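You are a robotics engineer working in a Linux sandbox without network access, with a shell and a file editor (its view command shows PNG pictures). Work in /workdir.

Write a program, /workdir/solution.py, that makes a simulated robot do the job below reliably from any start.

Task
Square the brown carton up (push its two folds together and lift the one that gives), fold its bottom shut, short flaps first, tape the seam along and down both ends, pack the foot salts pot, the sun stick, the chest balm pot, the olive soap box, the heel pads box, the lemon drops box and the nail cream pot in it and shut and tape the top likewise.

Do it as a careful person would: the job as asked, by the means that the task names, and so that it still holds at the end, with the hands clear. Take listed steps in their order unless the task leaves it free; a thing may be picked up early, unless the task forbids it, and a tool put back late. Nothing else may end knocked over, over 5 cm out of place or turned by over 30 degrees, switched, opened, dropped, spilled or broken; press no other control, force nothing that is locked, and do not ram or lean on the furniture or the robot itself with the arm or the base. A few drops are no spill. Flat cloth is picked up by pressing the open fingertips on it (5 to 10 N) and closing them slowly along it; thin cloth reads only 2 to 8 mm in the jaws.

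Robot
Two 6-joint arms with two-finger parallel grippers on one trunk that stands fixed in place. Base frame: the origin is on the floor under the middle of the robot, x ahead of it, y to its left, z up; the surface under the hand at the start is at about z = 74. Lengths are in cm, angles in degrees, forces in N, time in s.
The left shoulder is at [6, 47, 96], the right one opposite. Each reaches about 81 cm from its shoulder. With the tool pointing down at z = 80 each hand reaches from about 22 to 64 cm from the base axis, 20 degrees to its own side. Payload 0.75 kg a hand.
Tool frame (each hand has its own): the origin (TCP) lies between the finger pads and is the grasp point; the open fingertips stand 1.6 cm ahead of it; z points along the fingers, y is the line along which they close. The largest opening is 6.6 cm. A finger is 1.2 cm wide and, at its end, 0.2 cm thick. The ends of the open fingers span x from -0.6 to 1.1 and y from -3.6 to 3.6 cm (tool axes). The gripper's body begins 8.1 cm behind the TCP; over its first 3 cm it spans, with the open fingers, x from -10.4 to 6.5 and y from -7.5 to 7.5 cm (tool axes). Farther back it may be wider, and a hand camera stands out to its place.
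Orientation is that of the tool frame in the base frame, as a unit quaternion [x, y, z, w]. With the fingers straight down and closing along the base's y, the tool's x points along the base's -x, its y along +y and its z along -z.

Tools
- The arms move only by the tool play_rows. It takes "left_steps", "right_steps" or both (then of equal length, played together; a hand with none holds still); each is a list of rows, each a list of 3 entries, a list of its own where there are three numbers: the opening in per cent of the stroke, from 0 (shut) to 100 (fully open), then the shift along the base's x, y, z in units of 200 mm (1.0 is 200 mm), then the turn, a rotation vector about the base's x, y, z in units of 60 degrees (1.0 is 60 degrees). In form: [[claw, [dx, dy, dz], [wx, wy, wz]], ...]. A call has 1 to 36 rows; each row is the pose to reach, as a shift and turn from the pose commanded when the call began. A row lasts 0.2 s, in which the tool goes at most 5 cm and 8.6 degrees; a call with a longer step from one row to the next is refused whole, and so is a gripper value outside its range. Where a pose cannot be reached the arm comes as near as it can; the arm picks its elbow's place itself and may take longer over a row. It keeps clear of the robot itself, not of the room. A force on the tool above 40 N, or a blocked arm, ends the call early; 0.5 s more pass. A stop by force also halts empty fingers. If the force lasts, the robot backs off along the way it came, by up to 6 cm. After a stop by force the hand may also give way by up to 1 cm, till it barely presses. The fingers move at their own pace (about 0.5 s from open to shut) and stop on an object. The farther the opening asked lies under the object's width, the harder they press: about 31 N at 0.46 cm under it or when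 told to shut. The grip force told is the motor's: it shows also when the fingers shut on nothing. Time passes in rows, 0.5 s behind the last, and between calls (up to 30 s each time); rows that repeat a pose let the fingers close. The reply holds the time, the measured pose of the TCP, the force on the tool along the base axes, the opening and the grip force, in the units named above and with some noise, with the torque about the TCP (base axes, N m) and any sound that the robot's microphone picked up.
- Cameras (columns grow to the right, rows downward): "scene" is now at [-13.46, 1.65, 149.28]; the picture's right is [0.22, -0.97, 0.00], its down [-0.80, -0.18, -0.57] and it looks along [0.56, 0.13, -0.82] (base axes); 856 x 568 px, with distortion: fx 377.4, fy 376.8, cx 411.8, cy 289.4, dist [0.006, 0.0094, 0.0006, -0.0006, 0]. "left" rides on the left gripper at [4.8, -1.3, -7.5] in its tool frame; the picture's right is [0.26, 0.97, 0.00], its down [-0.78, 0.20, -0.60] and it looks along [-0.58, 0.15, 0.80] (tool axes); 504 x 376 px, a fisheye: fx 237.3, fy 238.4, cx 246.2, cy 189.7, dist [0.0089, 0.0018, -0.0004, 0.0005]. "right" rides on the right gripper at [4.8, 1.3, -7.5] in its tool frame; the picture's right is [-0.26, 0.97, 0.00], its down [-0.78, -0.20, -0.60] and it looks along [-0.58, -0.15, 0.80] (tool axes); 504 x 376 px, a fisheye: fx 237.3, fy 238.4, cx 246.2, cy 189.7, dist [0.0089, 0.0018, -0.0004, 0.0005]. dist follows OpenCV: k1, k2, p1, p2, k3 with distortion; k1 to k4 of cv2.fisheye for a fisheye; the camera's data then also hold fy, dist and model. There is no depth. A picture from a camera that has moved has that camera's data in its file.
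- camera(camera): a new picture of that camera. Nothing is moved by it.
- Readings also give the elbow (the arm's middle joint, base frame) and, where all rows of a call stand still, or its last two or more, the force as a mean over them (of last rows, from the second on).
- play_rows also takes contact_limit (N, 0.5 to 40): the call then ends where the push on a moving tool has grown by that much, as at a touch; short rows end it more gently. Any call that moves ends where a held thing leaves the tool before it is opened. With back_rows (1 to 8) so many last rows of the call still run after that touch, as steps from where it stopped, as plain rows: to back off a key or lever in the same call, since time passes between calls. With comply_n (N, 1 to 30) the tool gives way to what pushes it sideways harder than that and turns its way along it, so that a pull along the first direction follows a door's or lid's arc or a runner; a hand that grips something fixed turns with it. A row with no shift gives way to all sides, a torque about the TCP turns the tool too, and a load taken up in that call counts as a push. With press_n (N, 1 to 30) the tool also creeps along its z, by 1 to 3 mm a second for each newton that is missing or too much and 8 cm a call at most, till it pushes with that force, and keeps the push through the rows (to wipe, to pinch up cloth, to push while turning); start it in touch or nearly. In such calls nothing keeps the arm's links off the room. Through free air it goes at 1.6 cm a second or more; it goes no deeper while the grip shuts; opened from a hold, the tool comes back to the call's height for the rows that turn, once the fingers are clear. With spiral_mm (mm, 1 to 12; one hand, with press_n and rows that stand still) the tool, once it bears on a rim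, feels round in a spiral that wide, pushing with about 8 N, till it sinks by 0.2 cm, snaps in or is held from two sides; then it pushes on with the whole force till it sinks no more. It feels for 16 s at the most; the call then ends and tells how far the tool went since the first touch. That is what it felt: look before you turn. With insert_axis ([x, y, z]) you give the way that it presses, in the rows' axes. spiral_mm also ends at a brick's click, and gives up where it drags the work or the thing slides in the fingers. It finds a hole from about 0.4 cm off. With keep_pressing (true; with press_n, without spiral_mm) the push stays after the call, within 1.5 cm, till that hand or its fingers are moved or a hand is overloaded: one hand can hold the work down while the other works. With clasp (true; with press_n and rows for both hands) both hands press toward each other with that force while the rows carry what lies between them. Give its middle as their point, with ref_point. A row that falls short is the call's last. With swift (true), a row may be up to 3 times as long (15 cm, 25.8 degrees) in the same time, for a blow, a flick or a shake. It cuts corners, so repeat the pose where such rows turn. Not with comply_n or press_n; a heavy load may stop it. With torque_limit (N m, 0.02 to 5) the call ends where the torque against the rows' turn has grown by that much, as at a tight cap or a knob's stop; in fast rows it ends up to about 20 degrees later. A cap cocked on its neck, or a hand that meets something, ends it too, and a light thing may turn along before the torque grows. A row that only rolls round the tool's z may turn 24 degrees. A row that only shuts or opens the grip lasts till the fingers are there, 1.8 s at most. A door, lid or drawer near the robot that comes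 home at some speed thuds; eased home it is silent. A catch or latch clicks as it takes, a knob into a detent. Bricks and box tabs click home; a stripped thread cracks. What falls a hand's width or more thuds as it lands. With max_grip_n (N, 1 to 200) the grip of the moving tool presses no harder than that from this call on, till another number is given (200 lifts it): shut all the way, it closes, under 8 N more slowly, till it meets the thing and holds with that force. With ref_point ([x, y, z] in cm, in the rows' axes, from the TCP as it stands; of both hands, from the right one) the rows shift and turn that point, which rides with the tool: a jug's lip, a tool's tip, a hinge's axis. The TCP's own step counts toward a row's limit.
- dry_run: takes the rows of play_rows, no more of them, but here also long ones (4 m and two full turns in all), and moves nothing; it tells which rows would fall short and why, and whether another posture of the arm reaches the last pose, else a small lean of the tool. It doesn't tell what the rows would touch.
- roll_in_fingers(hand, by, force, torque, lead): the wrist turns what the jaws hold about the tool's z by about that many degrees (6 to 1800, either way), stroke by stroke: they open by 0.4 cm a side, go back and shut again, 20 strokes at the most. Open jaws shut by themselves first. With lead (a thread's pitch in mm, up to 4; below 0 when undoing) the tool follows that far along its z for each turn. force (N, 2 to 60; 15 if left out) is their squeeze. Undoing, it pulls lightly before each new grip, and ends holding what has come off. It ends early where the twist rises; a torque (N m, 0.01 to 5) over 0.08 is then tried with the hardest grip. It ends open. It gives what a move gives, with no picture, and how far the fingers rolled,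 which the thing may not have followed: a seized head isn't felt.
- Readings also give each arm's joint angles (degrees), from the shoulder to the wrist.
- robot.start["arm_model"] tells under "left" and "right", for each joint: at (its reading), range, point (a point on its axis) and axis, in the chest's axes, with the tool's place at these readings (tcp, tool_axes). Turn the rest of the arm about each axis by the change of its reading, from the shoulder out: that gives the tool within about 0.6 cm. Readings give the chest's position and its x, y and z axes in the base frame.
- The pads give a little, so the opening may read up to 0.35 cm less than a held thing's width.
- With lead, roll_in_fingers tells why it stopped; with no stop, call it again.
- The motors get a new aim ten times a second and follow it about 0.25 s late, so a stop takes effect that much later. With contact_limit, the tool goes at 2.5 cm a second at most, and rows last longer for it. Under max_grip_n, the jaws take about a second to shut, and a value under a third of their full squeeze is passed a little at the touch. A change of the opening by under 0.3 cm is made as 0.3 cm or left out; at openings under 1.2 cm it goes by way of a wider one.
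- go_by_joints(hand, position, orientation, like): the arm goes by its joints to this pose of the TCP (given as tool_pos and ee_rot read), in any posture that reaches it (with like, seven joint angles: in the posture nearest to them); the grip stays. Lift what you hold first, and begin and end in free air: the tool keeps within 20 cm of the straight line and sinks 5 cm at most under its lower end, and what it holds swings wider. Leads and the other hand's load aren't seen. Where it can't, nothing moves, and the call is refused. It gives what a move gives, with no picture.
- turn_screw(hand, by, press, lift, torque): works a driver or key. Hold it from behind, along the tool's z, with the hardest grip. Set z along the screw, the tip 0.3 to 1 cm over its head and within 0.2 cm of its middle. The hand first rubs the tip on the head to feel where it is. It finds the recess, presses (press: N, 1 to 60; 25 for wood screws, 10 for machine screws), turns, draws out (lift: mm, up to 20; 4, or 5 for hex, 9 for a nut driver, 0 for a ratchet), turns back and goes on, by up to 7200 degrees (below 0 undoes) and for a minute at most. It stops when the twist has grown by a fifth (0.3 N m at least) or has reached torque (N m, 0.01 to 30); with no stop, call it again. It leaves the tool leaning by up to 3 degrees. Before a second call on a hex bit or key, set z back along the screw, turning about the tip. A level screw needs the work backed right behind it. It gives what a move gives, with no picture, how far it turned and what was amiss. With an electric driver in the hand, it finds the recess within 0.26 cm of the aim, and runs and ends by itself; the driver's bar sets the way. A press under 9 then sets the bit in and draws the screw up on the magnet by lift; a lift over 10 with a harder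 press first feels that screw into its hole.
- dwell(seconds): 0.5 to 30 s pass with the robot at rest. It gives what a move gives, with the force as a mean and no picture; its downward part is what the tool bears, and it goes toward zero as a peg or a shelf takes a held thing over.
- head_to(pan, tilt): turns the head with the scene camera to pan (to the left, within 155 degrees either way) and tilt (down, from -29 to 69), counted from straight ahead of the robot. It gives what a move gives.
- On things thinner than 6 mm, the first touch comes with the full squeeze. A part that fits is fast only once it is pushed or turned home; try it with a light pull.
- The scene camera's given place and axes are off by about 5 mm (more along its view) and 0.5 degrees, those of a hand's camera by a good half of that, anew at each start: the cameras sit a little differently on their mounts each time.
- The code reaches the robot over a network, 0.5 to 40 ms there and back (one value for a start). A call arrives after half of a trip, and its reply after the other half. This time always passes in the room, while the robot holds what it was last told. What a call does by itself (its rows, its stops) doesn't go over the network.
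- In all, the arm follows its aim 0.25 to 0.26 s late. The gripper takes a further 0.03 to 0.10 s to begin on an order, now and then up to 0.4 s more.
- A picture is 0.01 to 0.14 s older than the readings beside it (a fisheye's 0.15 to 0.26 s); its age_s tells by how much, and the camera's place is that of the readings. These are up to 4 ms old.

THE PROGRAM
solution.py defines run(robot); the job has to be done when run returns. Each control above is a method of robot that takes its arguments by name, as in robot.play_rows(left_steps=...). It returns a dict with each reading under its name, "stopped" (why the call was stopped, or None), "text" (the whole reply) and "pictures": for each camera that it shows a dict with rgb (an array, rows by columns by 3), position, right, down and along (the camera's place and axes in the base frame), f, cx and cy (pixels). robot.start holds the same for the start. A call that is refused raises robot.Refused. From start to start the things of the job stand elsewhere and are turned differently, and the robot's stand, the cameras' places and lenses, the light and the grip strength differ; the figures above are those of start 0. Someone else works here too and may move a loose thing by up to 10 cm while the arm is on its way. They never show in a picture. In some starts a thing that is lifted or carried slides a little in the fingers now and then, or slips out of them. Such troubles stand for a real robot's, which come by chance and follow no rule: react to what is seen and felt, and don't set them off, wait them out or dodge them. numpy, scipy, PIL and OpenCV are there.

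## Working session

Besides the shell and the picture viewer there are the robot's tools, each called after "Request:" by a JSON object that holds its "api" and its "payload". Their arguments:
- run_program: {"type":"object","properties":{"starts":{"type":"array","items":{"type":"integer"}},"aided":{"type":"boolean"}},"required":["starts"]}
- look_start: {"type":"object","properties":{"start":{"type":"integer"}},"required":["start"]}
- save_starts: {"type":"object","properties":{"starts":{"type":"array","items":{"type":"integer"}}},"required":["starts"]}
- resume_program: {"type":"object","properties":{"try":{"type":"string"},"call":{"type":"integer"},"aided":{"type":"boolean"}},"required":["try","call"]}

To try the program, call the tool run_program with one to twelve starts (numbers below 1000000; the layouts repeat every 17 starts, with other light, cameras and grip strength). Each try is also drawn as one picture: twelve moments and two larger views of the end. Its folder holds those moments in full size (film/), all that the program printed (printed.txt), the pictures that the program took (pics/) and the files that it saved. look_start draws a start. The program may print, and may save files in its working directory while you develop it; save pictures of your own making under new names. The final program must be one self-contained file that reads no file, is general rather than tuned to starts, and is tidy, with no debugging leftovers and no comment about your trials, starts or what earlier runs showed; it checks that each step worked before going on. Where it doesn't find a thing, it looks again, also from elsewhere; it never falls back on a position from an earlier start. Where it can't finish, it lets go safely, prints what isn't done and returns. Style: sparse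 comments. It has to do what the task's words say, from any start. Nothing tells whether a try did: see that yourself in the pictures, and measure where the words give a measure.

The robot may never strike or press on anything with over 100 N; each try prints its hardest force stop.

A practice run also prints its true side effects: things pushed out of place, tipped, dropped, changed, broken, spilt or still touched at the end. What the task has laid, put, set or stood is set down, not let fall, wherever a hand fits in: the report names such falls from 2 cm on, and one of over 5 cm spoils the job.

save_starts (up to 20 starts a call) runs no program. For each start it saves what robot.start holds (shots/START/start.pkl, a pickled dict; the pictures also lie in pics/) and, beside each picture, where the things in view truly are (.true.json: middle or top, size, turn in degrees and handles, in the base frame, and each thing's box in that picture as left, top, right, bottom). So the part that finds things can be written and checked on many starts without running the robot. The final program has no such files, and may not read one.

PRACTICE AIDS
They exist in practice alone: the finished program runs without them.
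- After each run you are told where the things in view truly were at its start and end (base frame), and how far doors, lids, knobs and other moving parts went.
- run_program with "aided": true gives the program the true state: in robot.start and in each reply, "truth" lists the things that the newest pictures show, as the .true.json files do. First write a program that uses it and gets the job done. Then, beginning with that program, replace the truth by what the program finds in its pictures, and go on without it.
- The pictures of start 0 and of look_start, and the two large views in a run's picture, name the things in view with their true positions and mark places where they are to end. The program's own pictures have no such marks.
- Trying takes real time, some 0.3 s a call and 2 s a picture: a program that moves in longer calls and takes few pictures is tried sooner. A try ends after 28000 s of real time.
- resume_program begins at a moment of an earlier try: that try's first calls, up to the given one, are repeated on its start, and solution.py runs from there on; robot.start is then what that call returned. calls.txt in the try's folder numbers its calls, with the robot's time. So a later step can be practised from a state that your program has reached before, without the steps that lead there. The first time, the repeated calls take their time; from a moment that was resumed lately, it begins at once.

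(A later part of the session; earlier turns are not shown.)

View /workdir/v/a.png

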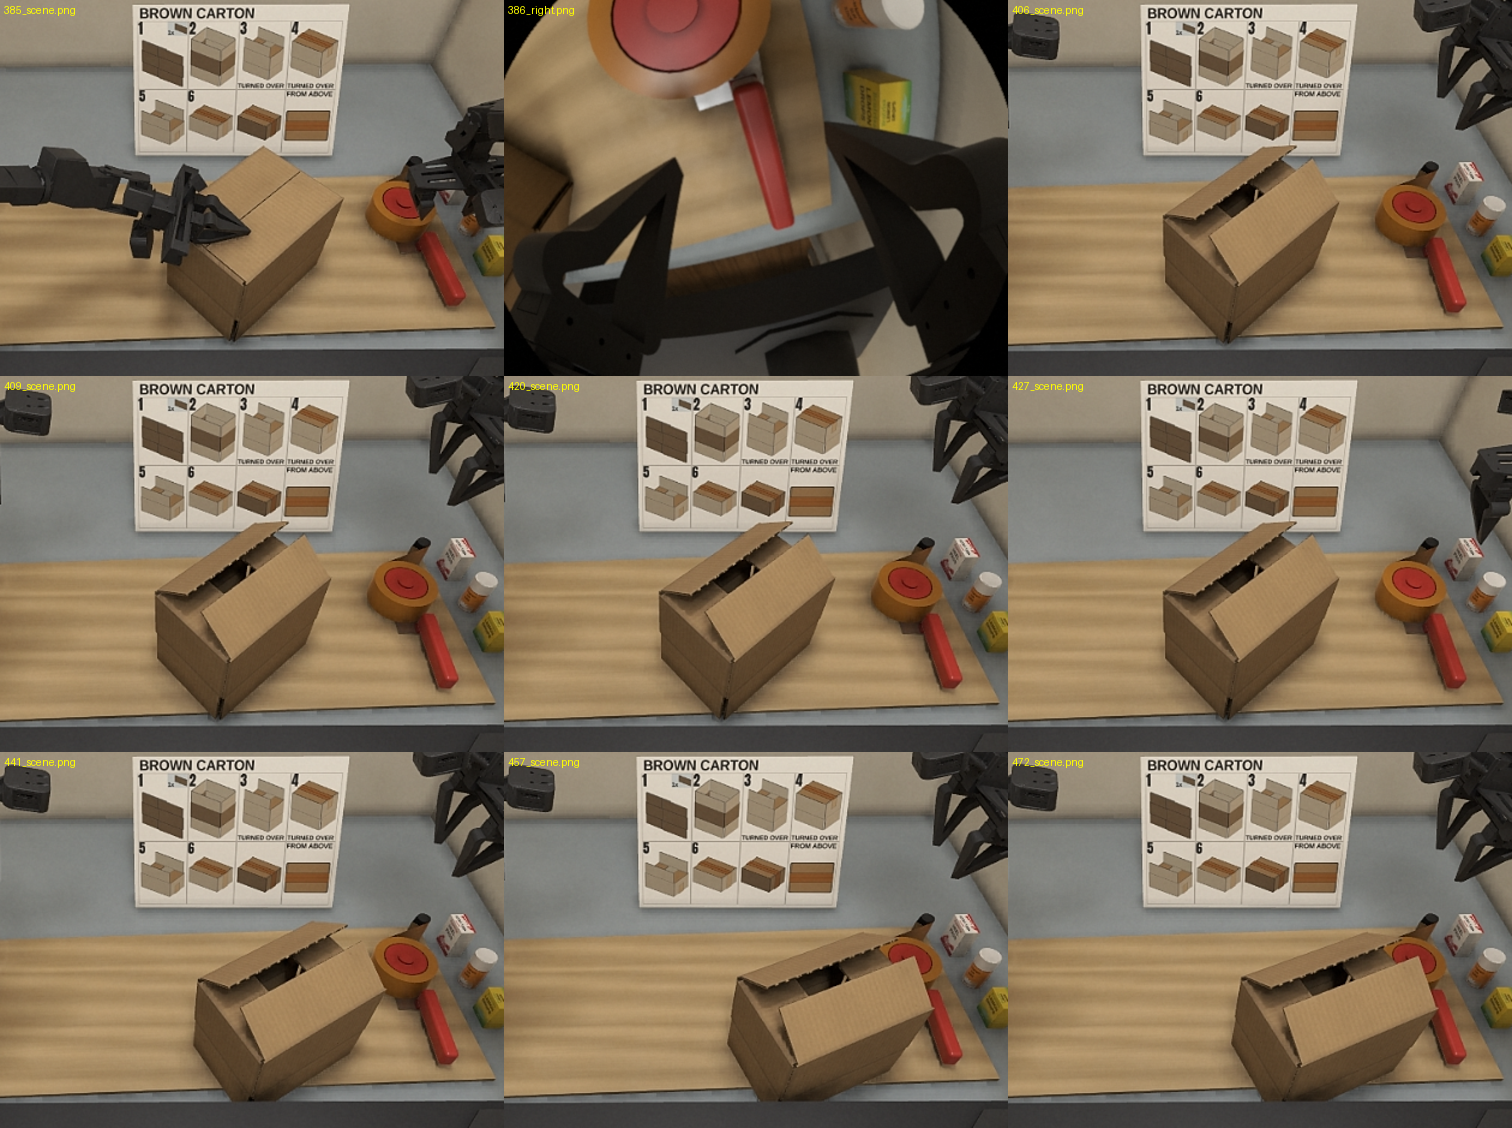

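```bash
cd /workdir && cat src/g_bench.py src/m_job.py
```

```text
# ---------------------------------------------------------------- the bench and what stands on it

PARKED = {side: Pose(vec(31, 41 * k, 108), DOWN, STROKE) for side, k in SIDE.items()}


class Bench:
    """Knows where things are, and looks for them."""

    def __init__(self, robot):
        self.body = Body(robot)
        self.left, self.right = self.body.left, self.body.right
        self.items = goods()
        self.board = self.flat = self.gun = self.gun_home = self.carton = None
        self.gun_hold, self.steepest, self.strips = gun_hold(DROOP), 68, []

    def park(self, *arms):
        for arm in arms:
            try:
                self.body.travel(arm, PARKED[arm.side])
            except Failed:
                for each in (self.body.other(arm), arm):
                    self.body.travel(each, PARKED[each.side])

    def get_ready(self):
        body = self.body
        body.things = {'bench': between_corners((0, -70, 0), (110, 70, 86)), 'sheet': between_corners((64, -70, 0), (110, 70, 104))}
        body.take(body.robot.head_to(pan=0, tilt=50))
        self.park(self.left, self.right)
        scene = body.look()
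        board, flat = find_bench(scene)
        body.furniture = furniture(find_booth(scene))
        shots = []
        for arm in (self.left, self.right):
            for q in SURVEY:
                body.travel(arm, arm.pose_at(vec(*q)))
                shots.append((arm, body.look(arm), arm.joints))
            self.park(arm)
        self.board, self.flat = fit_errors(body, scene, shots, board, flat)
        for arm, view, joints in shots:
            view.p, view.R = arm.eye(view, joints)
        for side in SIDE:
            body.wood[side] = wood_tone([view for arm, view, _ in shots if arm.side == side], self.board)
        scene.p, scene.R = scene.nudged(body.head)
        scene.wood = body.wood['scene'] = wood_tone([scene], self.board)
        board = Block(vec(*self.board[:2], TABLE), rz(self.board[2]), vec(17, 47, BOARD - TABLE))
        body.furniture = [board, *furniture(find_booth(scene))]
        body.things = {'sheet': find_sheet(scene)}
        self.note_flat(self.flat)
        self.seek_gun()
        self.gun_home = self.gun

    def note_flat(self, flat):
        self.flat = flat
        self.body.things['carton'] = Block(vec(*flat[:2], BOARD), rz(flat[2]), vec(12.8, 18.6, 1.4))

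    def note_gun(self, gun):
        self.gun = gun
        for name in GUN_PARTS:
            self.body.things.pop(name, None)
        if gun:
            self.body.things.update(gun_blocks(gun))  #D gunseen(self)

    def floor(self, points):
        """The height of what bears a thing under each point."""
        sheet = self.body.things['sheet']
        on_board = (np.abs((points[..., :2] - self.board[:2]) @ rz(self.board[2])[:2, :2]) < (17, 47)).all(-1)
        depth, across, _ = np.moveaxis((points - sheet.centre) @ sheet.axes, -1, 0)
        slope = np.where(np.abs(across) < sheet.half[1], points[..., 2] - (depth + sheet.half[0]) / sheet.axes[2, 0], 0)
        inside = self.carton.encloses(points) if self.carton else False
        return np.maximum(np.where(inside, CARTON_FLOOR, np.where(on_board, BOARD, TABLE)), slope)

    def look(self, arm=None):
        view = self.body.look(arm)
        view.hide(*(block for name, block in self.body.things.items() if name in GUN_PARTS))
        return view

    def peek(self, arm, point, views=(), distance=15, side=(0, 0, 0)):
        """A hand's view of a point, from that side, or from another than these views, with nothing in between."""
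        blocks, options = self.body.obstacles(), []
        screens = [block for block in self.body.things.values() if gap(vec((*point, 2)), [block]) > 0]
        for heading, tilt, far in itertools.product(range(-150, 151, 30), (10, 30, 50, 70), (0, 8)):
            R = rz(heading) @ ry(-tilt) @ DOWN
            pose = Pose(point - (distance + far) * R[:, 2], R, STROKE)
            sight = unit(point - pose.p - R @ (4.8, 0, -7.5))
            alike = sum(max(0, unit(point - view.p) @ sight - .6) for view in views) + sight @ side
            screened = gap(np.linspace((*point, 1), (*point - 24 * sight, 1), 13), screens) < 0
            cost = 400 * alike + 200 * screened + 5 * far + tilt / 3
            options += [(cost + np.abs(q - arm.q).max() / 3, q) for q in arm.postures(pose, 8)]
        for _, q in sorted(options, key=lambda option: option[0]):
            if gap(arm.balls(q), blocks) > 3:
                self.body.travel(arm, arm.pose_at(q)._replace(grip=STROKE))
                return self.look(arm)
        raise Failed(f'the {arm.side} hand gets no view of {point.round()}')

    def arm_for(self, point):
        return self.left if point[1] > 0 else self.right

    def note(self, item):
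        self.body.things[item.name] = item.block()

    def places_of(self, item, view):
        """Where a view may show an item, the likeliest first."""
        found = [(item.fit([view], self.floor, place), item.centre, item.axes) for place in item.likely_places(view, self.floor)]
        taken, places = [other.centre for other in self.items if other.known and other is not item], []
        for score, centre, axes in sorted(found, key=lambda entry: -entry[0]):
            if score > .5 and centre[2] < 88 and all(math.dist(centre, place) > 3 for place in taken):
                taken.append(centre)
                places.append((centre, axes))
        return places

    def take_stock(self):
        """Notes where the head's camera shows the goods that are not yet known, or no longer where they were."""
        self.park(self.left, self.right)
        scene = self.look()
        for item in self.items:
            if item.known and not (self.carton and self.carton.encloses(item.centre)) and not item.shows_near(scene):
                item.lose(item.centre)
        for item in sorted(self.items, key=lambda item: item.mark not in GAUDY):
            for item.centre, item.axes in () if item.known else self.places_of(item, scene)[:1]:
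                item.views = [scene]
                self.note(item)

    def outlooks(self, lost_at):
        """Views of where a thing was lost, then of the whole bench: the head's, then the hands'."""
        if lost_at is not None:
            self.park(self.body.other(self.arm_for(lost_at)))
            with contextlib.suppress(Failed):
                yield self.peek(self.arm_for(lost_at), lost_at, distance=20)
        self.park(self.left, self.right)
        yield self.look()
        for arm in (self.left, self.right):
            for x, y in ((58, 14), (55, 34), (36, 36), (30, 10)):
                with contextlib.suppress(Failed):
                    yield self.peek(arm, vec(x, self.board[1] + y * arm.sign, 77), distance=22)
            self.park(arm)

    def seek_gun(self):
        views = []
        for view in self.outlooks(None):
            views.append(view)
            gun = find_gun(views)
            if gun and gun.R[2, 2] < 1:
                views.append(self.peek(self.right, on_gun(gun, GUN_MIDDLE), views, 24))
                gun = find_gun(views)
            self.note_gun(gun)
            if self.gun:
                return
        raise Failed('the tape gun is not to be found')

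    def inspect(self, item, view):
        """Takes a close look where a view has shown an item; says whether it is there."""
        place, views = item.centre, [view]
        arm = self.arm_for(place)
        self.note(item)
        self.park(self.body.other(arm))
        for _ in range(2):
            views.append(self.peek(arm, place, views))
            score = item.fit(views, self.floor, place)
            if item.tilt < 1 and score > 1:
                break
        self.note(item)
        in_sight = np.mean([item.in_sight(view) for view in views])
        item.known = score > .7 * in_sight and any(item.shows_in(view) for view in views[1:])
        item.views = views if item.known else []
        return item.known

    def find(self, item):
        likeliest = self.body.things.get(item.name)
        if item.views and self.inspect(item, item.views[0]):
            return
        for view in self.outlooks(item.lost_at):
            for item.centre, item.axes in self.places_of(item, view):
                if self.inspect(item, view):
                    return
        self.body.things.pop(item.name, None)
        if likeliest:
            self.body.things[item.name] = likeliest
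        raise Failed(f'the {item.name} is not to be found')


# ---------------------------------------------------------------- the job

class Job(Packer):
    def stages(self):
        stow = 'putting the tape gun back', self.stow_gun
        return [('finding the bench', self.get_ready), ('clearing the goods out of the way', self.clear_bench),
                ('squaring the carton up', self.square_up), ('standing it up', self.stand_up),
                ('folding and taping its bottom', self.seal), stow, ('turning it over', self.turn_over),
                ('packing the goods', self.pack_all), ('folding and taping its top', self.seal), stow,
                ('drawing the hands back', lambda: self.park(self.left, self.right))]

    def withdraw(self):
        """After a mishap the hands let go and draw back."""
        if self.right.load:
            self.put_gun_back()
        for arm in (self.left, self.right):
            with contextlib.suppress(Failed):
                self.let_go(arm)
                self.park(arm)

    def do(self, stage):
        """Does a stage, and after a mishap goes on with it from what is then seen. Returns the trouble that is left."""
        for tries_left in (3, 2, 1, 0):
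            try:
                stage()
                return None
            except Failed as trouble:
                with contextlib.suppress(Failed):
                    self.withdraw()
                    if self.carton and tries_left:
                        self.see_carton()
                if not tries_left or self.right.load:
                    return trouble
                print(f'Once more: {trouble}.')


def run(robot):
    job = Job(robot)
    stages = job.stages()
    for i, (_, stage) in enumerate(stages):
        trouble = job.do(stage)
        if trouble:
            print(f'Stopped, because {trouble}. Not done: {"; ".join(name for name, _ in stages[i:])}.')
            return
    print('The carton is packed, shut and taped.')
```

```bash
cd /workdir && cat src/f_shell.py src/i_fold.py
```

```text
# ---------------------------------------------------------------- the carton's shape, and finding it in pictures

WIDE, LONG, FLAP = 7.7, 11.2, 7.65
FAR, LEFT, NEAR, RIGHT = range(4)
HINGES, INSET = vec(5.09, 4.68, 5.09, 4.68), vec(.2, .5, .2, .5)
CARTON_FLOOR = BOARD + .8
PLATFORM = vec((18.8, -99, 83.3), (18.8, 99, 83.3), (-50, 99, 83.3), (-50, -99, 83.3))


def hidden(points, eye, panels):
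    """Which points lie behind any of these rectangles."""
    corner, u, v = panels[:, 0], panels[:, 1] - panels[:, 0], panels[:, 3] - panels[:, 0]
    normal, rays = np.cross(u, v), points - eye
    t = ((corner - eye) * normal).sum(1) / (rays @ normal.T + 1e-9)
    hit = eye + t[..., None] * rays[:, None] - corner
    inside = [np.abs((hit * side).sum(2) / (side * side).sum(1) - .5) < .5 for side in (u, v)]
    return (inside[0] & inside[1] & (t > 0) & ((1 - t) * np.linalg.norm(rays, axis=1)[:, None] > .7)).any(1)


class Carton:
    """x runs across the seam, y along it, z out of the end that is worked on. Flaps count inward from upright."""

    def __init__(self, stance, x, y, yaw, skew=0, flaps=(0, 0, 0, 0)):
        self.stance, self.numbers = stance, vec(x, y, yaw, skew, *flaps)
        self.place, self.yaw, self.skew, self.flaps = self.numbers[:2], yaw, skew, self.numbers[4:]
        self.R = rz(yaw) @ ry(-90 * (stance == 'lying'))
        self.centre = vec(x, y, BOARD + {'lying': .2 + WIDE * cos(skew), 'bottom up': 12.75, 'upright': 5.25}[stance])
        self.top = self.centre + HINGES[LEFT] * self.R[:, 2]

    @property
    def shut(self):
        return self.flaps.min() > 80

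    def at(self, pose):
        """The true pose for one that is given from the middle between the short flaps' hinges."""
        return Pose(self.top + self.R @ pose.p, self.R @ pose.R, pose.grip, pose.push and (self.R @ pose.push[0], pose.push[1]))

    def panels(self):
        """The corners of the four flaps, the four walls and, while they are open, the other end's flaps."""
        halves = vec((WIDE * cos(self.skew), -WIDE * sin(self.skew), 0), (0, LONG, 0))
        start = vec((1, -1), (1, 1), (-1, 1), (-1, -1)) @ halves
        end = np.roll(start, -1, 0)
        along = (end - start) / np.linalg.norm(end - start, axis=1)[:, None]
        up = np.outer(HINGES, Z)
        a, b = start + along * INSET[:, None], end - along * INSET[:, None]
        out = FLAP * (np.outer(cos(self.flaps), Z) + sin(self.flaps)[:, None] * np.cross(Z, along))
        panels = [(a + up, b + up, b + up + out, a + up + out), (start - up, end - up, end + up, start + up)]
        if self.stance != 'upright':
            panels.append((a - up, b - up, b - up - FLAP * Z, a - up - FLAP * Z))
        return self.centre + np.concatenate([np.stack(corners, 1) for corners in panels]) @ self.R.T

    def encloses(self, points):
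        within = np.abs((points[..., :2] - self.place) @ self.R[:2, :2]) < (WIDE, LONG)
        return within.all(-1) & (self.stance == 'upright')

    def block(self):
        corners = (self.panels.reshape(-1, 3) - self.centre) @ self.R
        low, high = corners.min(0) - .2, corners.max(0) + .2
        return Block(self.centre + self.R @ (low + high) / 2, self.R, (high - low) / 2)

    def flap_block(self, flap):
        a, b, c, d = self.panels[flap]
        return Block((a + c) / 2, frame(d - a, b - a), vec(.2, math.dist(a, b) / 2, math.dist(a, d) / 2))

    def sketch(self, view, flaps=range(4)):
        """Its edges as a view shows them, with those of these flaps only."""
        blend, panel, kind = outline(len(self.panels))
        points = np.einsum('npc,ncx->npx', blend, self.panels[panel])
        shown = ~hidden(points[:, 1], view.p, np.vstack([self.panels, [PLATFORM]]))
        return sketch(view, Edges(points, kind), shown & ((panel > 3) | np.isin(panel, flaps)))

    def changed(self, by):
        x, y, yaw, skew, *flaps = self.numbers + by
        return Carton(self.stance, x, y, yaw, skew, flaps)

    def with_flaps(self, flaps):
        return Carton(self.stance, *self.numbers[:4], flaps)

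    def likeness(self, view, flap):
        """How well a view bears out this flap: edges round it, and none across its face."""
        a, b, c, d = self.panels[flap]
        rim = edges([(d, c, EITHER, 5), (a, d, EITHER, 3), (b, c, EITHER, 3)])
        face = a + np.linspace(.12, .88, 5)[:, None, None] * (b - a) + np.linspace(.12, .9, 14)[:, None] * (d - a)
        drawn, pixels = sketch(view, rim, ~hidden(rim.points[:, 1], view.p, self.panels)), view.project(face)
        seen = ~hidden(face.reshape(-1, 3), view.p, self.panels).reshape(5, -1) * sample(view.clear, pixels)
        steps = (np.linalg.norm(np.diff(sample(view.tone, pixels), axis=1), axis=2) * seen[:, 1:] * seen[:, :-1]).max(1)
        facing = min(1, 4 * abs(unit(np.cross(b - a, d - a)) @ unit(view.p - c)))
        off = np.arange(-4, 4.1, .5) * math.dist(view.p, c) / view.focal[0]
        expected = drawn.shown * sample(view.clear, drawn.pixels[:, 1])
        edge = (responses(drawn, 4)[1] * np.exp(-off ** 2 / .18)).max(1) - .4 * expected
        return edge.sum() - facing * (steps ** 2 / (steps ** 2 + .02)).sum()

    def gapes(self, views):
        """Whether the views show a long flap standing open."""
        best = [sum(self.changed((angle - self.flaps[flap]) * np.eye(8)[4 + flap]).likeness(view, flap) for view in views)
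                for flap in (FAR, NEAR) for angle in range(16, 61, 3)]  #D print('gapes', max(best))
        return max(best) > 1.5

    def taped(self, view):
        """At which places, from the right wall to the left wall, a view shows tape on both sides of the seam."""
        along = np.r_[-14.2, -12.8, np.linspace(-10, 10, 9), 12.8, 14.2]
        down = (np.abs(along) - LONG - .15).clip(0)
        middles = self.top + np.column_stack([0 * along, along - np.sign(along) * down, .55 - down]) @ self.R.T
        normals = np.where(down[:, None] > 0, np.outer(np.sign(along), self.R[:, 1]), Z)
        pixels = view.project(middles[:, None] + np.outer((-5.6, -.7, .7, 5.6), self.R[:, 0]))
        orange, clear = sample(cv2.blur(view.tone, (3, 3)), pixels)[..., 1:].sum(2), sample(view.clear, pixels) > 0
        card = np.where(clear, orange, np.inf)[:, ::3].min(1)
        facing = ((view.p - middles) * normals).sum(1) > .25 * np.linalg.norm(view.p - middles, axis=1)
        return facing & clear[:, 1:3].all(1) & (orange[:, 1:3].min(1) > card + .25)

    def fitted(self, views, spread, flaps=range(4), reach=24):
        """The carton near this one that suits the views best, and the share of its edges that they show."""
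        free = np.flatnonzero(spread)

        def model(x):
            carton = self.changed(x @ np.eye(8)[free])
            return [carton.sketch(view, flaps) for view in views]

        x, score = search(model, np.zeros(len(free)), vec(*spread)[free], reach)
        return self.changed(x @ np.eye(8)[free]), score.sum()

    def with_flaps_found(self, views):
        carton = self
        for flap in (NEAR, LEFT, RIGHT, FAR, NEAR):
            options = [carton.changed((angle - carton.flaps[flap]) * np.eye(8)[4 + flap]) for angle in range(int(min(self.flaps[flap], 0)) - 16, 101, 2)]
            scores = [sum(option.likeness(view, flap) for view in views) - abs(option.flaps[flap] - self.flaps[flap]) / 60 for option in options]
            carton = options[int(np.argmax(scores))]
        return carton

    def found(self, views, within=1):
        """The carton as the views show it, if it is not far from this guess."""
        lying = self.stance == 'lying'
        loose = not lying and not self.shut
        spread = (2.5, 2.5, 6, 12 if lying else 4 * (self.stance != 'upright'), 0, 0, 0, 0)
        starts = [(0, 0, 0)] + [np.multiply(way, (5, 5, 14)) * within for way in itertools.product((-1, 0, 1), repeat=3)
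                                if 0 < np.abs(way).sum() <= within]
        fits = [self.changed((*start, 0, 0, 0, 0, 0)).fitted(views, spread, range(4 * (not loose))) for start in starts]
        carton = max(fits, key=lambda fit: fit[1])[0]
        if loose:
            carton = carton.with_flaps_found(views)
        return carton.fitted(views, (.6, .6, 2, spread[3] / 2) + (4 * loose,) * 4, reach=6)


@functools.cache
def outline(count):
    """The pieces of the edges of so many panels: how each is blended from its panel's corners, the panel, the kind."""
    corner, lines, panel = np.eye(4), [], []
    for i in range(count):
        across = 4 if i % 2 else 6
        sides = ((0, 1, across), (1, 2, 3), (2, 3, across)) if i // 4 == 1 else ((1, 2, 2), (2, 3, across), (3, 0, 2))
        lines += [(corner[a], corner[b], EITHER, n) for a, b, n in sides]
        panel += [i] * sum(n for _, _, n in sides)
    blend, kind = edges(lines)
    return blend, np.array(panel), kind


# ---------------------------------------------------------------- squaring and folding

FOLD_A, FOLD_B = 18.5, -3.45
RISE = ((8, 22, 10), (15, 17, 7), (25, 14, 4), (40, 10, 0), (55, 8, 0), (70, 7, 0), (85, 5, -5))
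WORK = {'bottom up': vec(34.8, -12.8, 45), 'upright': vec(41.3, -12, 43)}
ACROSS, HOLDING = ((-3.3, 5.2, 5.5), (-3.3, 5.2, 3.2)), (-2.8, 5, 1.1)
DOWN_ALREADY = 74
CONVINCING = {'lying': 30, 'bottom up': 22, 'upright': 22}
WATCH = {'left': Pose(vec(34, 21, 109), rz(-80) @ ry(-10) @ DOWN, STROKE), 'right': Pose(vec(40, -37, 109), rz(90) @ ry(-10) @ DOWN, STROKE)}


def flipped(way):
    return [pose._replace(R=pose.R @ rz(180)) for pose in way]


def pinch_way(pose, grip=4.5, back=8):
    pose = pose._replace(grip=grip)
    return [shifted(pose, -back * pose.R[:, 2]), pose]


def on_flap(flap, bend, lean=0, along=0, radius=5.2, grip=0, tilt=None):
    """Pinches a flap that is bent inward so far. Lean turns the hand in the flap's plane, tilt is its own bend."""
    F = rz(90 * (flap - LEFT))
    hinge = vec(along, (WIDE, LONG)[flap % 2], HINGES[flap] - HINGES[LEFT])
    return tip_at(F @ (hinge + rx(bend) @ (0, 0, radius)), F @ rx(bend if tilt is None else tilt) @ ry(lean) @ DOWN, grip)


def overbend(rest, goal):
    """How far a flap has to be bent, so that it springs back to a goal."""
    return rest + (goal - rest + 7.6) / .53


def twisting(flap, rest, goal, lean, tilt):
    """Pinches a flap with the hand tilted so much more, and bends it inward."""
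    def pinch(bend, tilt=None):
        return on_flap(flap, bend, lean, -.6 * sin(lean), tilt=tilt)

    peak = overbend(rest, goal)
    way = pinch_way(pinch(rest, rest + tilt), STROKE, 7) + [pinch(rest + tilt / 2, rest + tilt)]
    way += [pinch(bend) for bend in (*np.linspace(rest + max(tilt, 25), peak, 3), (goal + peak) / 2)]
    return way + pinch_way(pinch(goal + 6), 4, 9)[::-1]


def straddling(k, inward, up, roll=0, grip=STROKE, press=0, pitch=32):
    """One finger's tip over the short flap at end k, the other outside the near long flap."""
    span = -X * cos(roll) + vec(0, -k * sin(pitch), cos(pitch)) * sin(roll)
    R = frame((0, -k * cos(pitch), -sin(pitch)), -k * span)
    return tip_at(vec(-4, k * (LONG - inward), up) + span * (grip / 2 + .1), R, grip, (-press * Z, TIP * Z))


def latching_way(k, rest):
    """One finger folds the short flap and bears on the carton; the other rolls the long flap over it; both let go.

    A short flap that is down already lies under the long one, so the finger comes to it from the end."""
    def touch(bend, off=.6):
        return 5.6 * sin(bend) - off * cos(bend), 5.6 * cos(bend) + off * sin(bend), 0

    if rest > DOWN_ALREADY:
        fold = [(-6, 10, 45), *np.linspace((-4, 3.5, 45), (0, 1, 45), 5), *np.linspace((1, 1, 45), (3.4, .6, 45), 4)]
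    else:
        fold = [(-4, 10, 0), (-3, touch(rest, 2)[1], 0), *(touch(bend) for bend in np.linspace(rest, 105, 8))]
    roll = [(4.3 - 1.8 * t, -1.6 + 1.2 * t, 90 * t, min(STROKE, 9 - 4.8 * t), 12) for t in np.linspace(fold[0][2] / 90, 1, 7)]
    leave = [(2.5, -.4, 85, STROKE, 4), (0, .8, 85), (-4, 3.5, 80), (-6, 10, 60)]
    return [straddling(k, *step) for step in fold + roll + leave]


def poking(k, slant, out, radius, off):
    """Shut fingers from end k at the far (k = 1) or near long flap, when that is bent out so far; off counts inward."""
    pitch, heading = slant
    along = (np.interp(out, (-30, -5, 60), (2.5, -1.2, 0)) + .6 * max(0, radius - 7)) * (off > 0)
    point = (k * (WIDE + radius * sin(out) - off * cos(out)), k * along, .4 + radius * cos(out) + off * sin(out))
    return tip_at(point, rz(heading) @ frame((0, -k * cos(pitch), -sin(pitch)), k * X), 0)


def bending_out(rest, goal):
    """Steps for poking that leave a flap, which rests so far out, at a goal."""
    to = max(overbend(rest, goal), 2 * goal + 8)
    leave = [(.8 * to - 4, 5.5, .5), (goal + 8, 5.5, 1), (goal - 10, 6, 3), (goal - 20, 12, 3)]
    return [(rest, 10, 2.8), (rest, 5.5, 2.6), *((out, 5.5, .3) for out in np.linspace(rest, to, 11)), *leave]


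def bending_in(rest, goal):
    leave = [(goal - 15, 5.8, -1.2), (goal + 6, 6, -2), (goal + 6, 9, -2), (goal + 6, 11, -2)]
    return [(rest - 12, 12.5, -3), (rest, 7.2, -2.8), *((out, 5.8, -1.2) for out in np.linspace(rest, goal - 34, 11)), *leave]


def over_flaps(x, y, z, press=0, inward=0):
    """Shut fingers that lie slantwise across the long flaps."""
    d = -vec(sin(50), cos(50), 0)
    return tip_at((x, y, z), frame(d * cos(19) - Z * sin(19), np.cross(d, Z)), 0, (-press * Z - inward * X, TIP * Z))


def sweeping(rest, force):
    """Steps for over_flaps that crease the far long flap, near the right hand, and pass over its edge."""
    def touch(bend, off=.2, push=0):
        s, c = sin(bend), cos(bend)
        return WIDE - 5.8 * s + off * c, -4, .9 + 5.8 * c + off * s, push * s, push * c

    arc = [touch(rest, 3), touch(rest), *(touch(bend, push=force) for bend in np.linspace(rest + 6, 84, 7))]
    return [(arc[0][0] + 3, 2, 12), *arc, arc[-1], (2.3, -4, 3.5), (2.5, -4, 6.5), (-.5, 0, 6.6), (-2.3, 4, 6.4)]


class Folder(Porter):
    def note_carton(self, carton):
        self.carton = carton
        self.body.things['carton'] = carton.block()

    def watch(self, *arms):
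        """Draws these hands back to where they overlook the carton; returns their views and the head's."""
        for arm in arms:
            self.body.travel(arm, WATCH[arm.side])
        return [self.look()] + [self.look(arm) for arm in arms]

    def see_carton(self, *arms):
        """Finds the carton near where it should be; looks again, and farther round, if it doesn't show well."""
        for within in (1, 2):
            views = self.watch(*arms or (self.left, self.right))
            carton, score = self.carton.found(views, within)  #D self.score = score
            if score > CONVINCING[carton.stance] * len(views) and carton.skew < 76:
                self.note_carton(carton)
                return views
        raise Failed('the carton is not to be made out')

    def both(self, way, **how):
        """Moves both hands; the way is a function of the arm."""
< truncated 33 characters >m.side: way(arm) for arm in (self.left, self.right)}, **how)

    def follow(self, ways, part, **how):
        return self.body.go(**{side: way[part] for side, way in ways.items()}, **how)

    def roomiest(self, arm, ways, enough=1.2, touched=('carton',), spare=lambda way: np.inf):
        """The first of these ways that leaves the arm enough room, else the one that leaves most."""
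        blocks, best, most = self.body.obstacles(*touched), None, 0
        for way in ways:
            room_left = min(enough, spare(way))
            if room_left > most:
                room_left = min(room_left, self.leeway(arm, way, blocks, most))
            if room_left > most:
                best, most = way, room_left
            if most == enough:
                break
        if best is None:
            raise Failed(f'the {arm.side} arm has no room at the {next(iter(touched))}')
        return best

    def beside(self, flap, way):
        """The room between a hand that works on this flap and the other flaps."""
        others = [self.carton.flap_block(other) for other in range(4) if other != flap]
        return min(gap(hand_balls(pose, pose.grip), others) for pose in filled(way))

    def approach(self, **ways):
        """Brings the hands to where their ways begin, from above if there is no plain route."""
        body = self.body
        for side, way in ways.items():
            try:
                body.travel(body.arms[side], way[0], way[1:])
            except Failed:
                body.travel(body.arms[side], shifted(way[0], 9 * Z), way)
                body.move(body.arms[side], way[0])
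        body.settle(*(body.arms[side] for side in ways))

    def open_out(self, fork, strength, rest=0):
        """Pushes the two folds together and swings the one that gives up and over, from the angle where it rests."""
        body, F = self.body, rz(self.flat[2])

        def tips(k, y, z, inward=0, up=0):
            grip = .25 if k > 0 else fork
            point = F @ (0, y + k * .4 * (grip + .4), z + .3 * (grip + .4)) + (*self.flat[:2], BOARD)
            return tip_at(point, F @ rx(-36 * k) @ DOWN, grip, (F @ (0, -k * inward * strength, up), TIP * Z))

        def swing(angle, inward=0, up=0):
            pose = tips(-1, FOLD_B - 15 * cos(angle), 15 * sin(angle), inward, up)
            return shifted(pose, 2.2 * pose.R[:, 2]) if rest else pose

        def off(pose, k, out, up=0):
            return shifted(pose, F @ (0, k * out, up))

        def at_fold(k, inward=0, down=9):
            return tips(1, FOLD_A, 0, inward, -down) if k > 0 else swing(rest, inward, 0 if rest else -down)

        rise = [step for step in RISE if step[0] > rest]
        over = [swing(angle, 0, -down) for angle, down in ((95, 20), (105, 17), (115, 14), (124, 12), (131, 11))]
        back = [swing(angle, 0, -7) for angle in (120, 110, 100)] + [swing(96)._replace(grip=fork + 1.85)]
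        self.approach(left=[off(at_fold(1, 0, 0), 1, 2, 4), at_fold(1)],
                      right=[off(at_fold(-1, 0, 0), -1, 5 if rest else 2, 4), *(swing(*step) for step in rise), *over])
        if not rest and math.dist(find_flat(self.look(), self.flat)[:2], self.flat[:2]) > 1:
            return
        risen = self.both(lambda arm: off(at_fold(arm.sign), arm.sign, 1.8), speed=1.2) and \
            self.both(lambda arm: [at_fold(arm.sign, push) for push in (3, rise[0][1])], speed=.4) and \
            body.go(left=[at_fold(1, push) for _, push, _ in rise], right=[swing(*step) for step in rise], speed=.7)
        if not (risen and body.go(left=tips(1, FOLD_A + 1, 0), right=over[0], speed=1)):
            self.both(lambda arm: [off(arm.pose, arm.sign, *step) for step in ((1.5, 0), (5, 1), (11, 6))], speed=1)
            return
        body.move(self.left, [tips(1, FOLD_A + 8, 4), tips(1, FOLD_A + 14, 22)])  #D self.dev('away')
        body.move(self.right, over[1:], speed=.5, hold=2)  #D self.dev('over')
        body.move(self.right, back, speed=1, hold=2)  #D self.dev('back')
        body.move(self.right, [off(back[-1], -1, *step) for step in ((2.5, 1), (4, 3.5), (10, 8))], speed=1)

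    def see_tube(self):
        """Sees how far the carton has opened out, if at all."""
        def tube(skew, slid):
            return Carton('lying', *self.flat[:2] + rz(self.flat[2])[:2, 1] * (6 + slid - WIDE * sin(skew)), self.flat[2], skew)

        self.note_carton(tube(4, 0))
        views, self.carton = self.watch(self.left, self.right), None
        for skew, slid in itertools.product((4, 35, 65), (0, 9, -9)):
            carton, score = tube(skew, slid).found(views)  #D print('tube', skew, slid, fm(carton.numbers), f'{score:.0f}', tcart(self.body.robot.T))
            if score > CONVINCING['lying'] * len(views) and carton.skew < 76:
                self.note_carton(carton)
                return

    def square_up(self):
        for fork, strength in ((1.15, 1), (1.15, .8), (1.4, .9), (.9, 1), (1.6, 1.1)):
            if self.carton is None:
                self.park(self.left, self.right)
                self.note_flat(find_flat(self.look(), self.flat))
                self.open_out(fork, strength)
            elif self.carton.skew > 20:
                place, yaw, skew = self.carton.place, self.carton.yaw, self.carton.skew
                self.flat = vec(*place - rz(yaw)[:2, 1] * (7.5 - WIDE * sin(skew)), yaw)
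                self.open_out(2.6, 1, 90 - skew)
            else:
                return
            self.see_tube()
        if self.carton is None or self.carton.skew > 20:
            raise Failed('the carton does not open out')

    def carry(self, arm, flap, holds, goal):
        """Takes the carton by a flap, in the best of these ways, and stands it at a goal."""
        start, ways = self.carton, []
        corners = (start.panels.reshape(-1, 3) - start.centre) @ start.R
        for hold, dip in holds:
            way = pinch_way(start.at(hold._replace(R=ry(dip) @ hold.R)))
            for t, clear in [(t, 2.5) for t in np.linspace(0, 1, 11)] + [(1, 1), (1, -.2)]:
                R = rz(start.yaw + (goal.yaw - start.yaw) * t) @ ry(-90 * (1 - t) * (start.stance == 'lying'))
                centre = vec(*start.place + (goal.place - start.place) * t, BOARD + clear - (corners @ R.T)[:, 2].min())
                way.append(Pose(centre + R @ (hold.p + HINGES[LEFT] * Z), R @ ry(dip * max(0, 1 - 3 * t)) @ hold.R, 0))
            ways.append(way)
        way = self.roomiest(arm, ways, spare=lambda way: self.beside(flap, way[:2]))
        self.approach(**{arm.side: way})
        self.body.move(arm, way[1], speed=1.5, options=FIRM)
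        self.body.grip(arm, 0)  #D self.dev('pinch')
        held = .1 < arm.opening < .9
        if held:
            self.body.move(arm, way[2:-1], speed=1.6, spin=6)  #D self.dev('carried')
            self.body.move(arm, way[-1], speed=.5, hold=1)
            self.note_carton(goal)
        self.body.grip(arm, 4)
        self.body.move(arm, pinch_way(arm.aim, 4, 9)[0], speed=2)
        return held

    def stand_up(self):
        skew = self.carton.skew
        holds = [on_flap(FAR, 0, lean, along + WIDE * sin(skew), 3.3) for lean, along in ((-30, 0), (-15, -2.5), (-45, 0), (-30, 2.5))]
        holds = [(hold, dip) for dip in (0, 8, 15, 22) for hold in holds + flipped(holds)]
        goal = Carton('bottom up', *WORK['bottom up'], skew)
        held = self.carton.stance != 'lying' or self.carry(self.left, FAR, holds, goal)
        self.see_carton()
        if not held:
            raise Failed('the hand missed the flap')

    def twist(self, flap, goal):
        """Pinches a flap and bends it inward, as a push would fold the tube flat. Says whether it gave."""
        body, carton = self.body, self.carton
        arm = self.left if flap == FAR else self.right
        ways = [twisting(flap, carton.flaps[flap], goal, lean, tilt) for tilt in (10, 20, 30) for lean in (0, -14, 14, -25, 25)]
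        ways = [[carton.at(pose) for pose in each] for way in ways for each in (way, flipped(way))]
        way = self.roomiest(arm, ways, spare=lambda way: self.beside(flap, way) + .5)
        self.approach(**{arm.side: way})
        body.move(arm, way[1], speed=2, options=FIRM)
        body.move(arm, way[2], hold=3)  #D self.dev('pinch')
        gave = body.move(arm, way[3], speed=1, spin=4) and arm.opening < .9  #D self.dev('begun')
        if gave:
            body.move(arm, way[4:6], speed=1, spin=4, hold=2)  #D self.dev('twist')
            body.move(arm, way[6:8], speed=1, spin=5, hold=2)
            self.note_carton(carton.with_flaps(np.where(np.arange(4) == flap, goal, carton.flaps)))
        body.move(arm, way[8:] if gave else way[1::-1], speed=2)
        self.see_carton()
        return gave

    def poke(self, bending, goals):
        """Bends both long flaps at once, so that the pushes cancel; the goals count outward."""
        carton, ways = self.carton, {}
        for arm, flap, goal in zip((self.left, self.right), (FAR, NEAR), goals):
            options = [[carton.at(poking(arm.sign, slant, *step)) for step in bending(-carton.flaps[flap], goal)]
                       for slant in ((55, -30), (45, -40), (50, -15), (60, 0), (40, -20))]
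            ways[arm.side] = self.roomiest(arm, options + [flipped(way) for way in options])
        if min(gap_between(hand_balls(a, 0), hand_balls(b, 0)) for a, b in zip(*ways.values())) < .8:
            raise Failed('the hands would meet between the long flaps')
        self.approach(**ways)
        self.follow(ways, slice(1, 2), speed=1.5)  #D self.dev('in')
        self.follow(ways, slice(2, -4), speed=.9, hold=2)  #D self.dev('bent')
        self.follow(ways, slice(-4, None), speed=1.5)
        self.note_carton(carton.with_flaps((-goals[0], carton.flaps[LEFT], -goals[1], carton.flaps[RIGHT])))
        self.see_carton()

    def set_long_flaps(self, goal, least, most):
        """Bends the long flaps to a goal, counted outward, unless they are between these angles."""
        for _ in range(6):
            out = -self.carton.flaps[[FAR, NEAR]]
            if out.min() < least:
                self.poke(bending_out, np.maximum(out, goal))
            elif out.max() <= most:
                return
            elif out.min() > goal + 20:
                self.poke(bending_in, (goal, goal))
            else:
                self.twist((FAR, NEAR)[out.argmax()], -goal)
        raise Failed('the long flaps do not stay where they are bent')

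    def borne(self, *arms):
        """Whether these hands, which press down, have met something at the height that was meant."""
        return all(abs(arm.pose.p[2] - arm.aim.p[2] - .4) < 1.4 for arm in arms)

    def hold_down(self, *steps, speed=1.2):
        return self.body.move(self.left, [self.carton.at(over_flaps(*step)) for step in steps], speed=speed)

    def press_shut(self):
        """Lowers the fingers that lie across the long flaps. Where an edge catches on them, they ease off and slide."""
        for slide in (None, -1.2, .8):
            if slide:
                self.hold_down((HOLDING[0] + slide, HOLDING[1], 4.2), (HOLDING[0] + slide, HOLDING[1], 1.6))
            lowered = self.hold_down(HOLDING, speed=1) and self.hold_down((*HOLDING, 8))  #D self.dev('lowered')
            if lowered and self.borne(self.left) and self.hold_down((*HOLDING, 20)):
                self.note_carton(self.carton.with_flaps((90,) * 4))  #D self.dev('down')
                return True
        return False

    def latching_ways(self):
        ways = {}
        for arm, flap in ((self.left, LEFT), (self.right, RIGHT)):
            way = [self.carton.at(pose) for pose in latching_way(arm.sign, self.carton.flaps[flap])]
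            ways[arm.side] = self.roomiest(arm, (way, flipped(way)))
        return ways

    def crease_far_flap(self):
        """Says whether it gave, and the fingers have come to lie across both long flaps."""
        for force in (9, 13):
            sweep = sweeping(self.carton.flaps[FAR], force)
            self.approach(left=[self.carton.at(over_flaps(*step)) for step in sweep])
            self.hold_down(*sweep[1:-4])  #D self.dev('creased')
            if (self.left.pose.p - self.left.aim.p) @ self.carton.R[:, 0] < 2.5:
                self.hold_down(*sweep[-4:])  #D self.dev('swept')
                views, folded = [self.look(), self.look(self.left)], self.carton.with_flaps((47, 88, 61, 95))
                self.note_carton(folded.fitted(views, (.6, .6, 2, 1, 4, 0, 4, 0), reach=6)[0])  #D print('refit', fm(self.carton.numbers), tcart(self.body.robot.T))
                return self.hold_down(*ACROSS)
            self.hold_down(*sweep[1::-1])
            self.see_carton(self.left)
        return False

    def fold_flaps(self):
        """Folds the short flaps and the near long one; the right hand keeps them till the left brings the far one."""
        body, carton, ways = self.body, self.carton, self.latching_ways()
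        self.approach(**ways)
        if not (self.follow(ways, slice(1, 11), speed=1, hold=1) and self.borne(self.left, self.right)):
            self.follow(ways, slice(9, None, -1), speed=1.2)
            return False
        #D self.dev('arc')
        self.follow(ways, slice(11, 17), speed=1, spin=6, hold=1)  #D self.dev('roll')
        body.move(self.left, ways['left'][17:], speed=1.2)  #D self.dev('left out')
        self.note_carton(carton.with_flaps((carton.flaps[FAR], 88, 66, 95)))
        self.see_carton(self.left)
        latched = self.carton.flaps[NEAR] > 35 and self.crease_far_flap()  #D self.dev('across')
        body.move(self.right, ways['right'][17:], speed=1.2)  #D self.dev('right out')
        return latched and self.press_shut()

    def lift_off(self):
        """Draws the left hand away, if it lies on the long flaps."""
        x, y, z = (self.left.tip - self.carton.top) @ self.carton.R
        if math.hypot(x, y, z) < 9:
            self.hold_down((x, y, z + .5), (x + 1.5, y, max(z, 1) + 3), (14, 4, 12))

    def reopened(self):
        """Lets go of flaps that are not fast, and sees how they have sprung back."""
        self.lift_off()
        self.note_carton(self.carton.with_flaps((20, 45, 20, 45)))
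        self.see_carton()

    def make_ready_to_fold(self):
        """Gets the long flaps out of the short ones' way, and braces the open tube by creasing those."""
        self.put_in_place(roughly=True)
        if self.carton.flaps[[LEFT, RIGHT]].min() > DOWN_ALREADY and self.carton.flaps[[FAR, NEAR]].max() > 12:
            return
        self.set_long_flaps(4, -1.7 if self.carton.flaps[[LEFT, RIGHT]].min() < 12 else -15, 14)
        for flap in (LEFT, RIGHT) * 3 * (self.carton.stance == 'bottom up'):
            if self.carton.flaps[flap] < 12 and not self.twist(flap, 22):
                self.set_long_flaps(7, 3, 14)
        if self.carton.stance == 'bottom up' and self.carton.flaps[[LEFT, RIGHT]].min() < 12:
            raise Failed('the short flaps do not bend')
        self.put_in_place()
```

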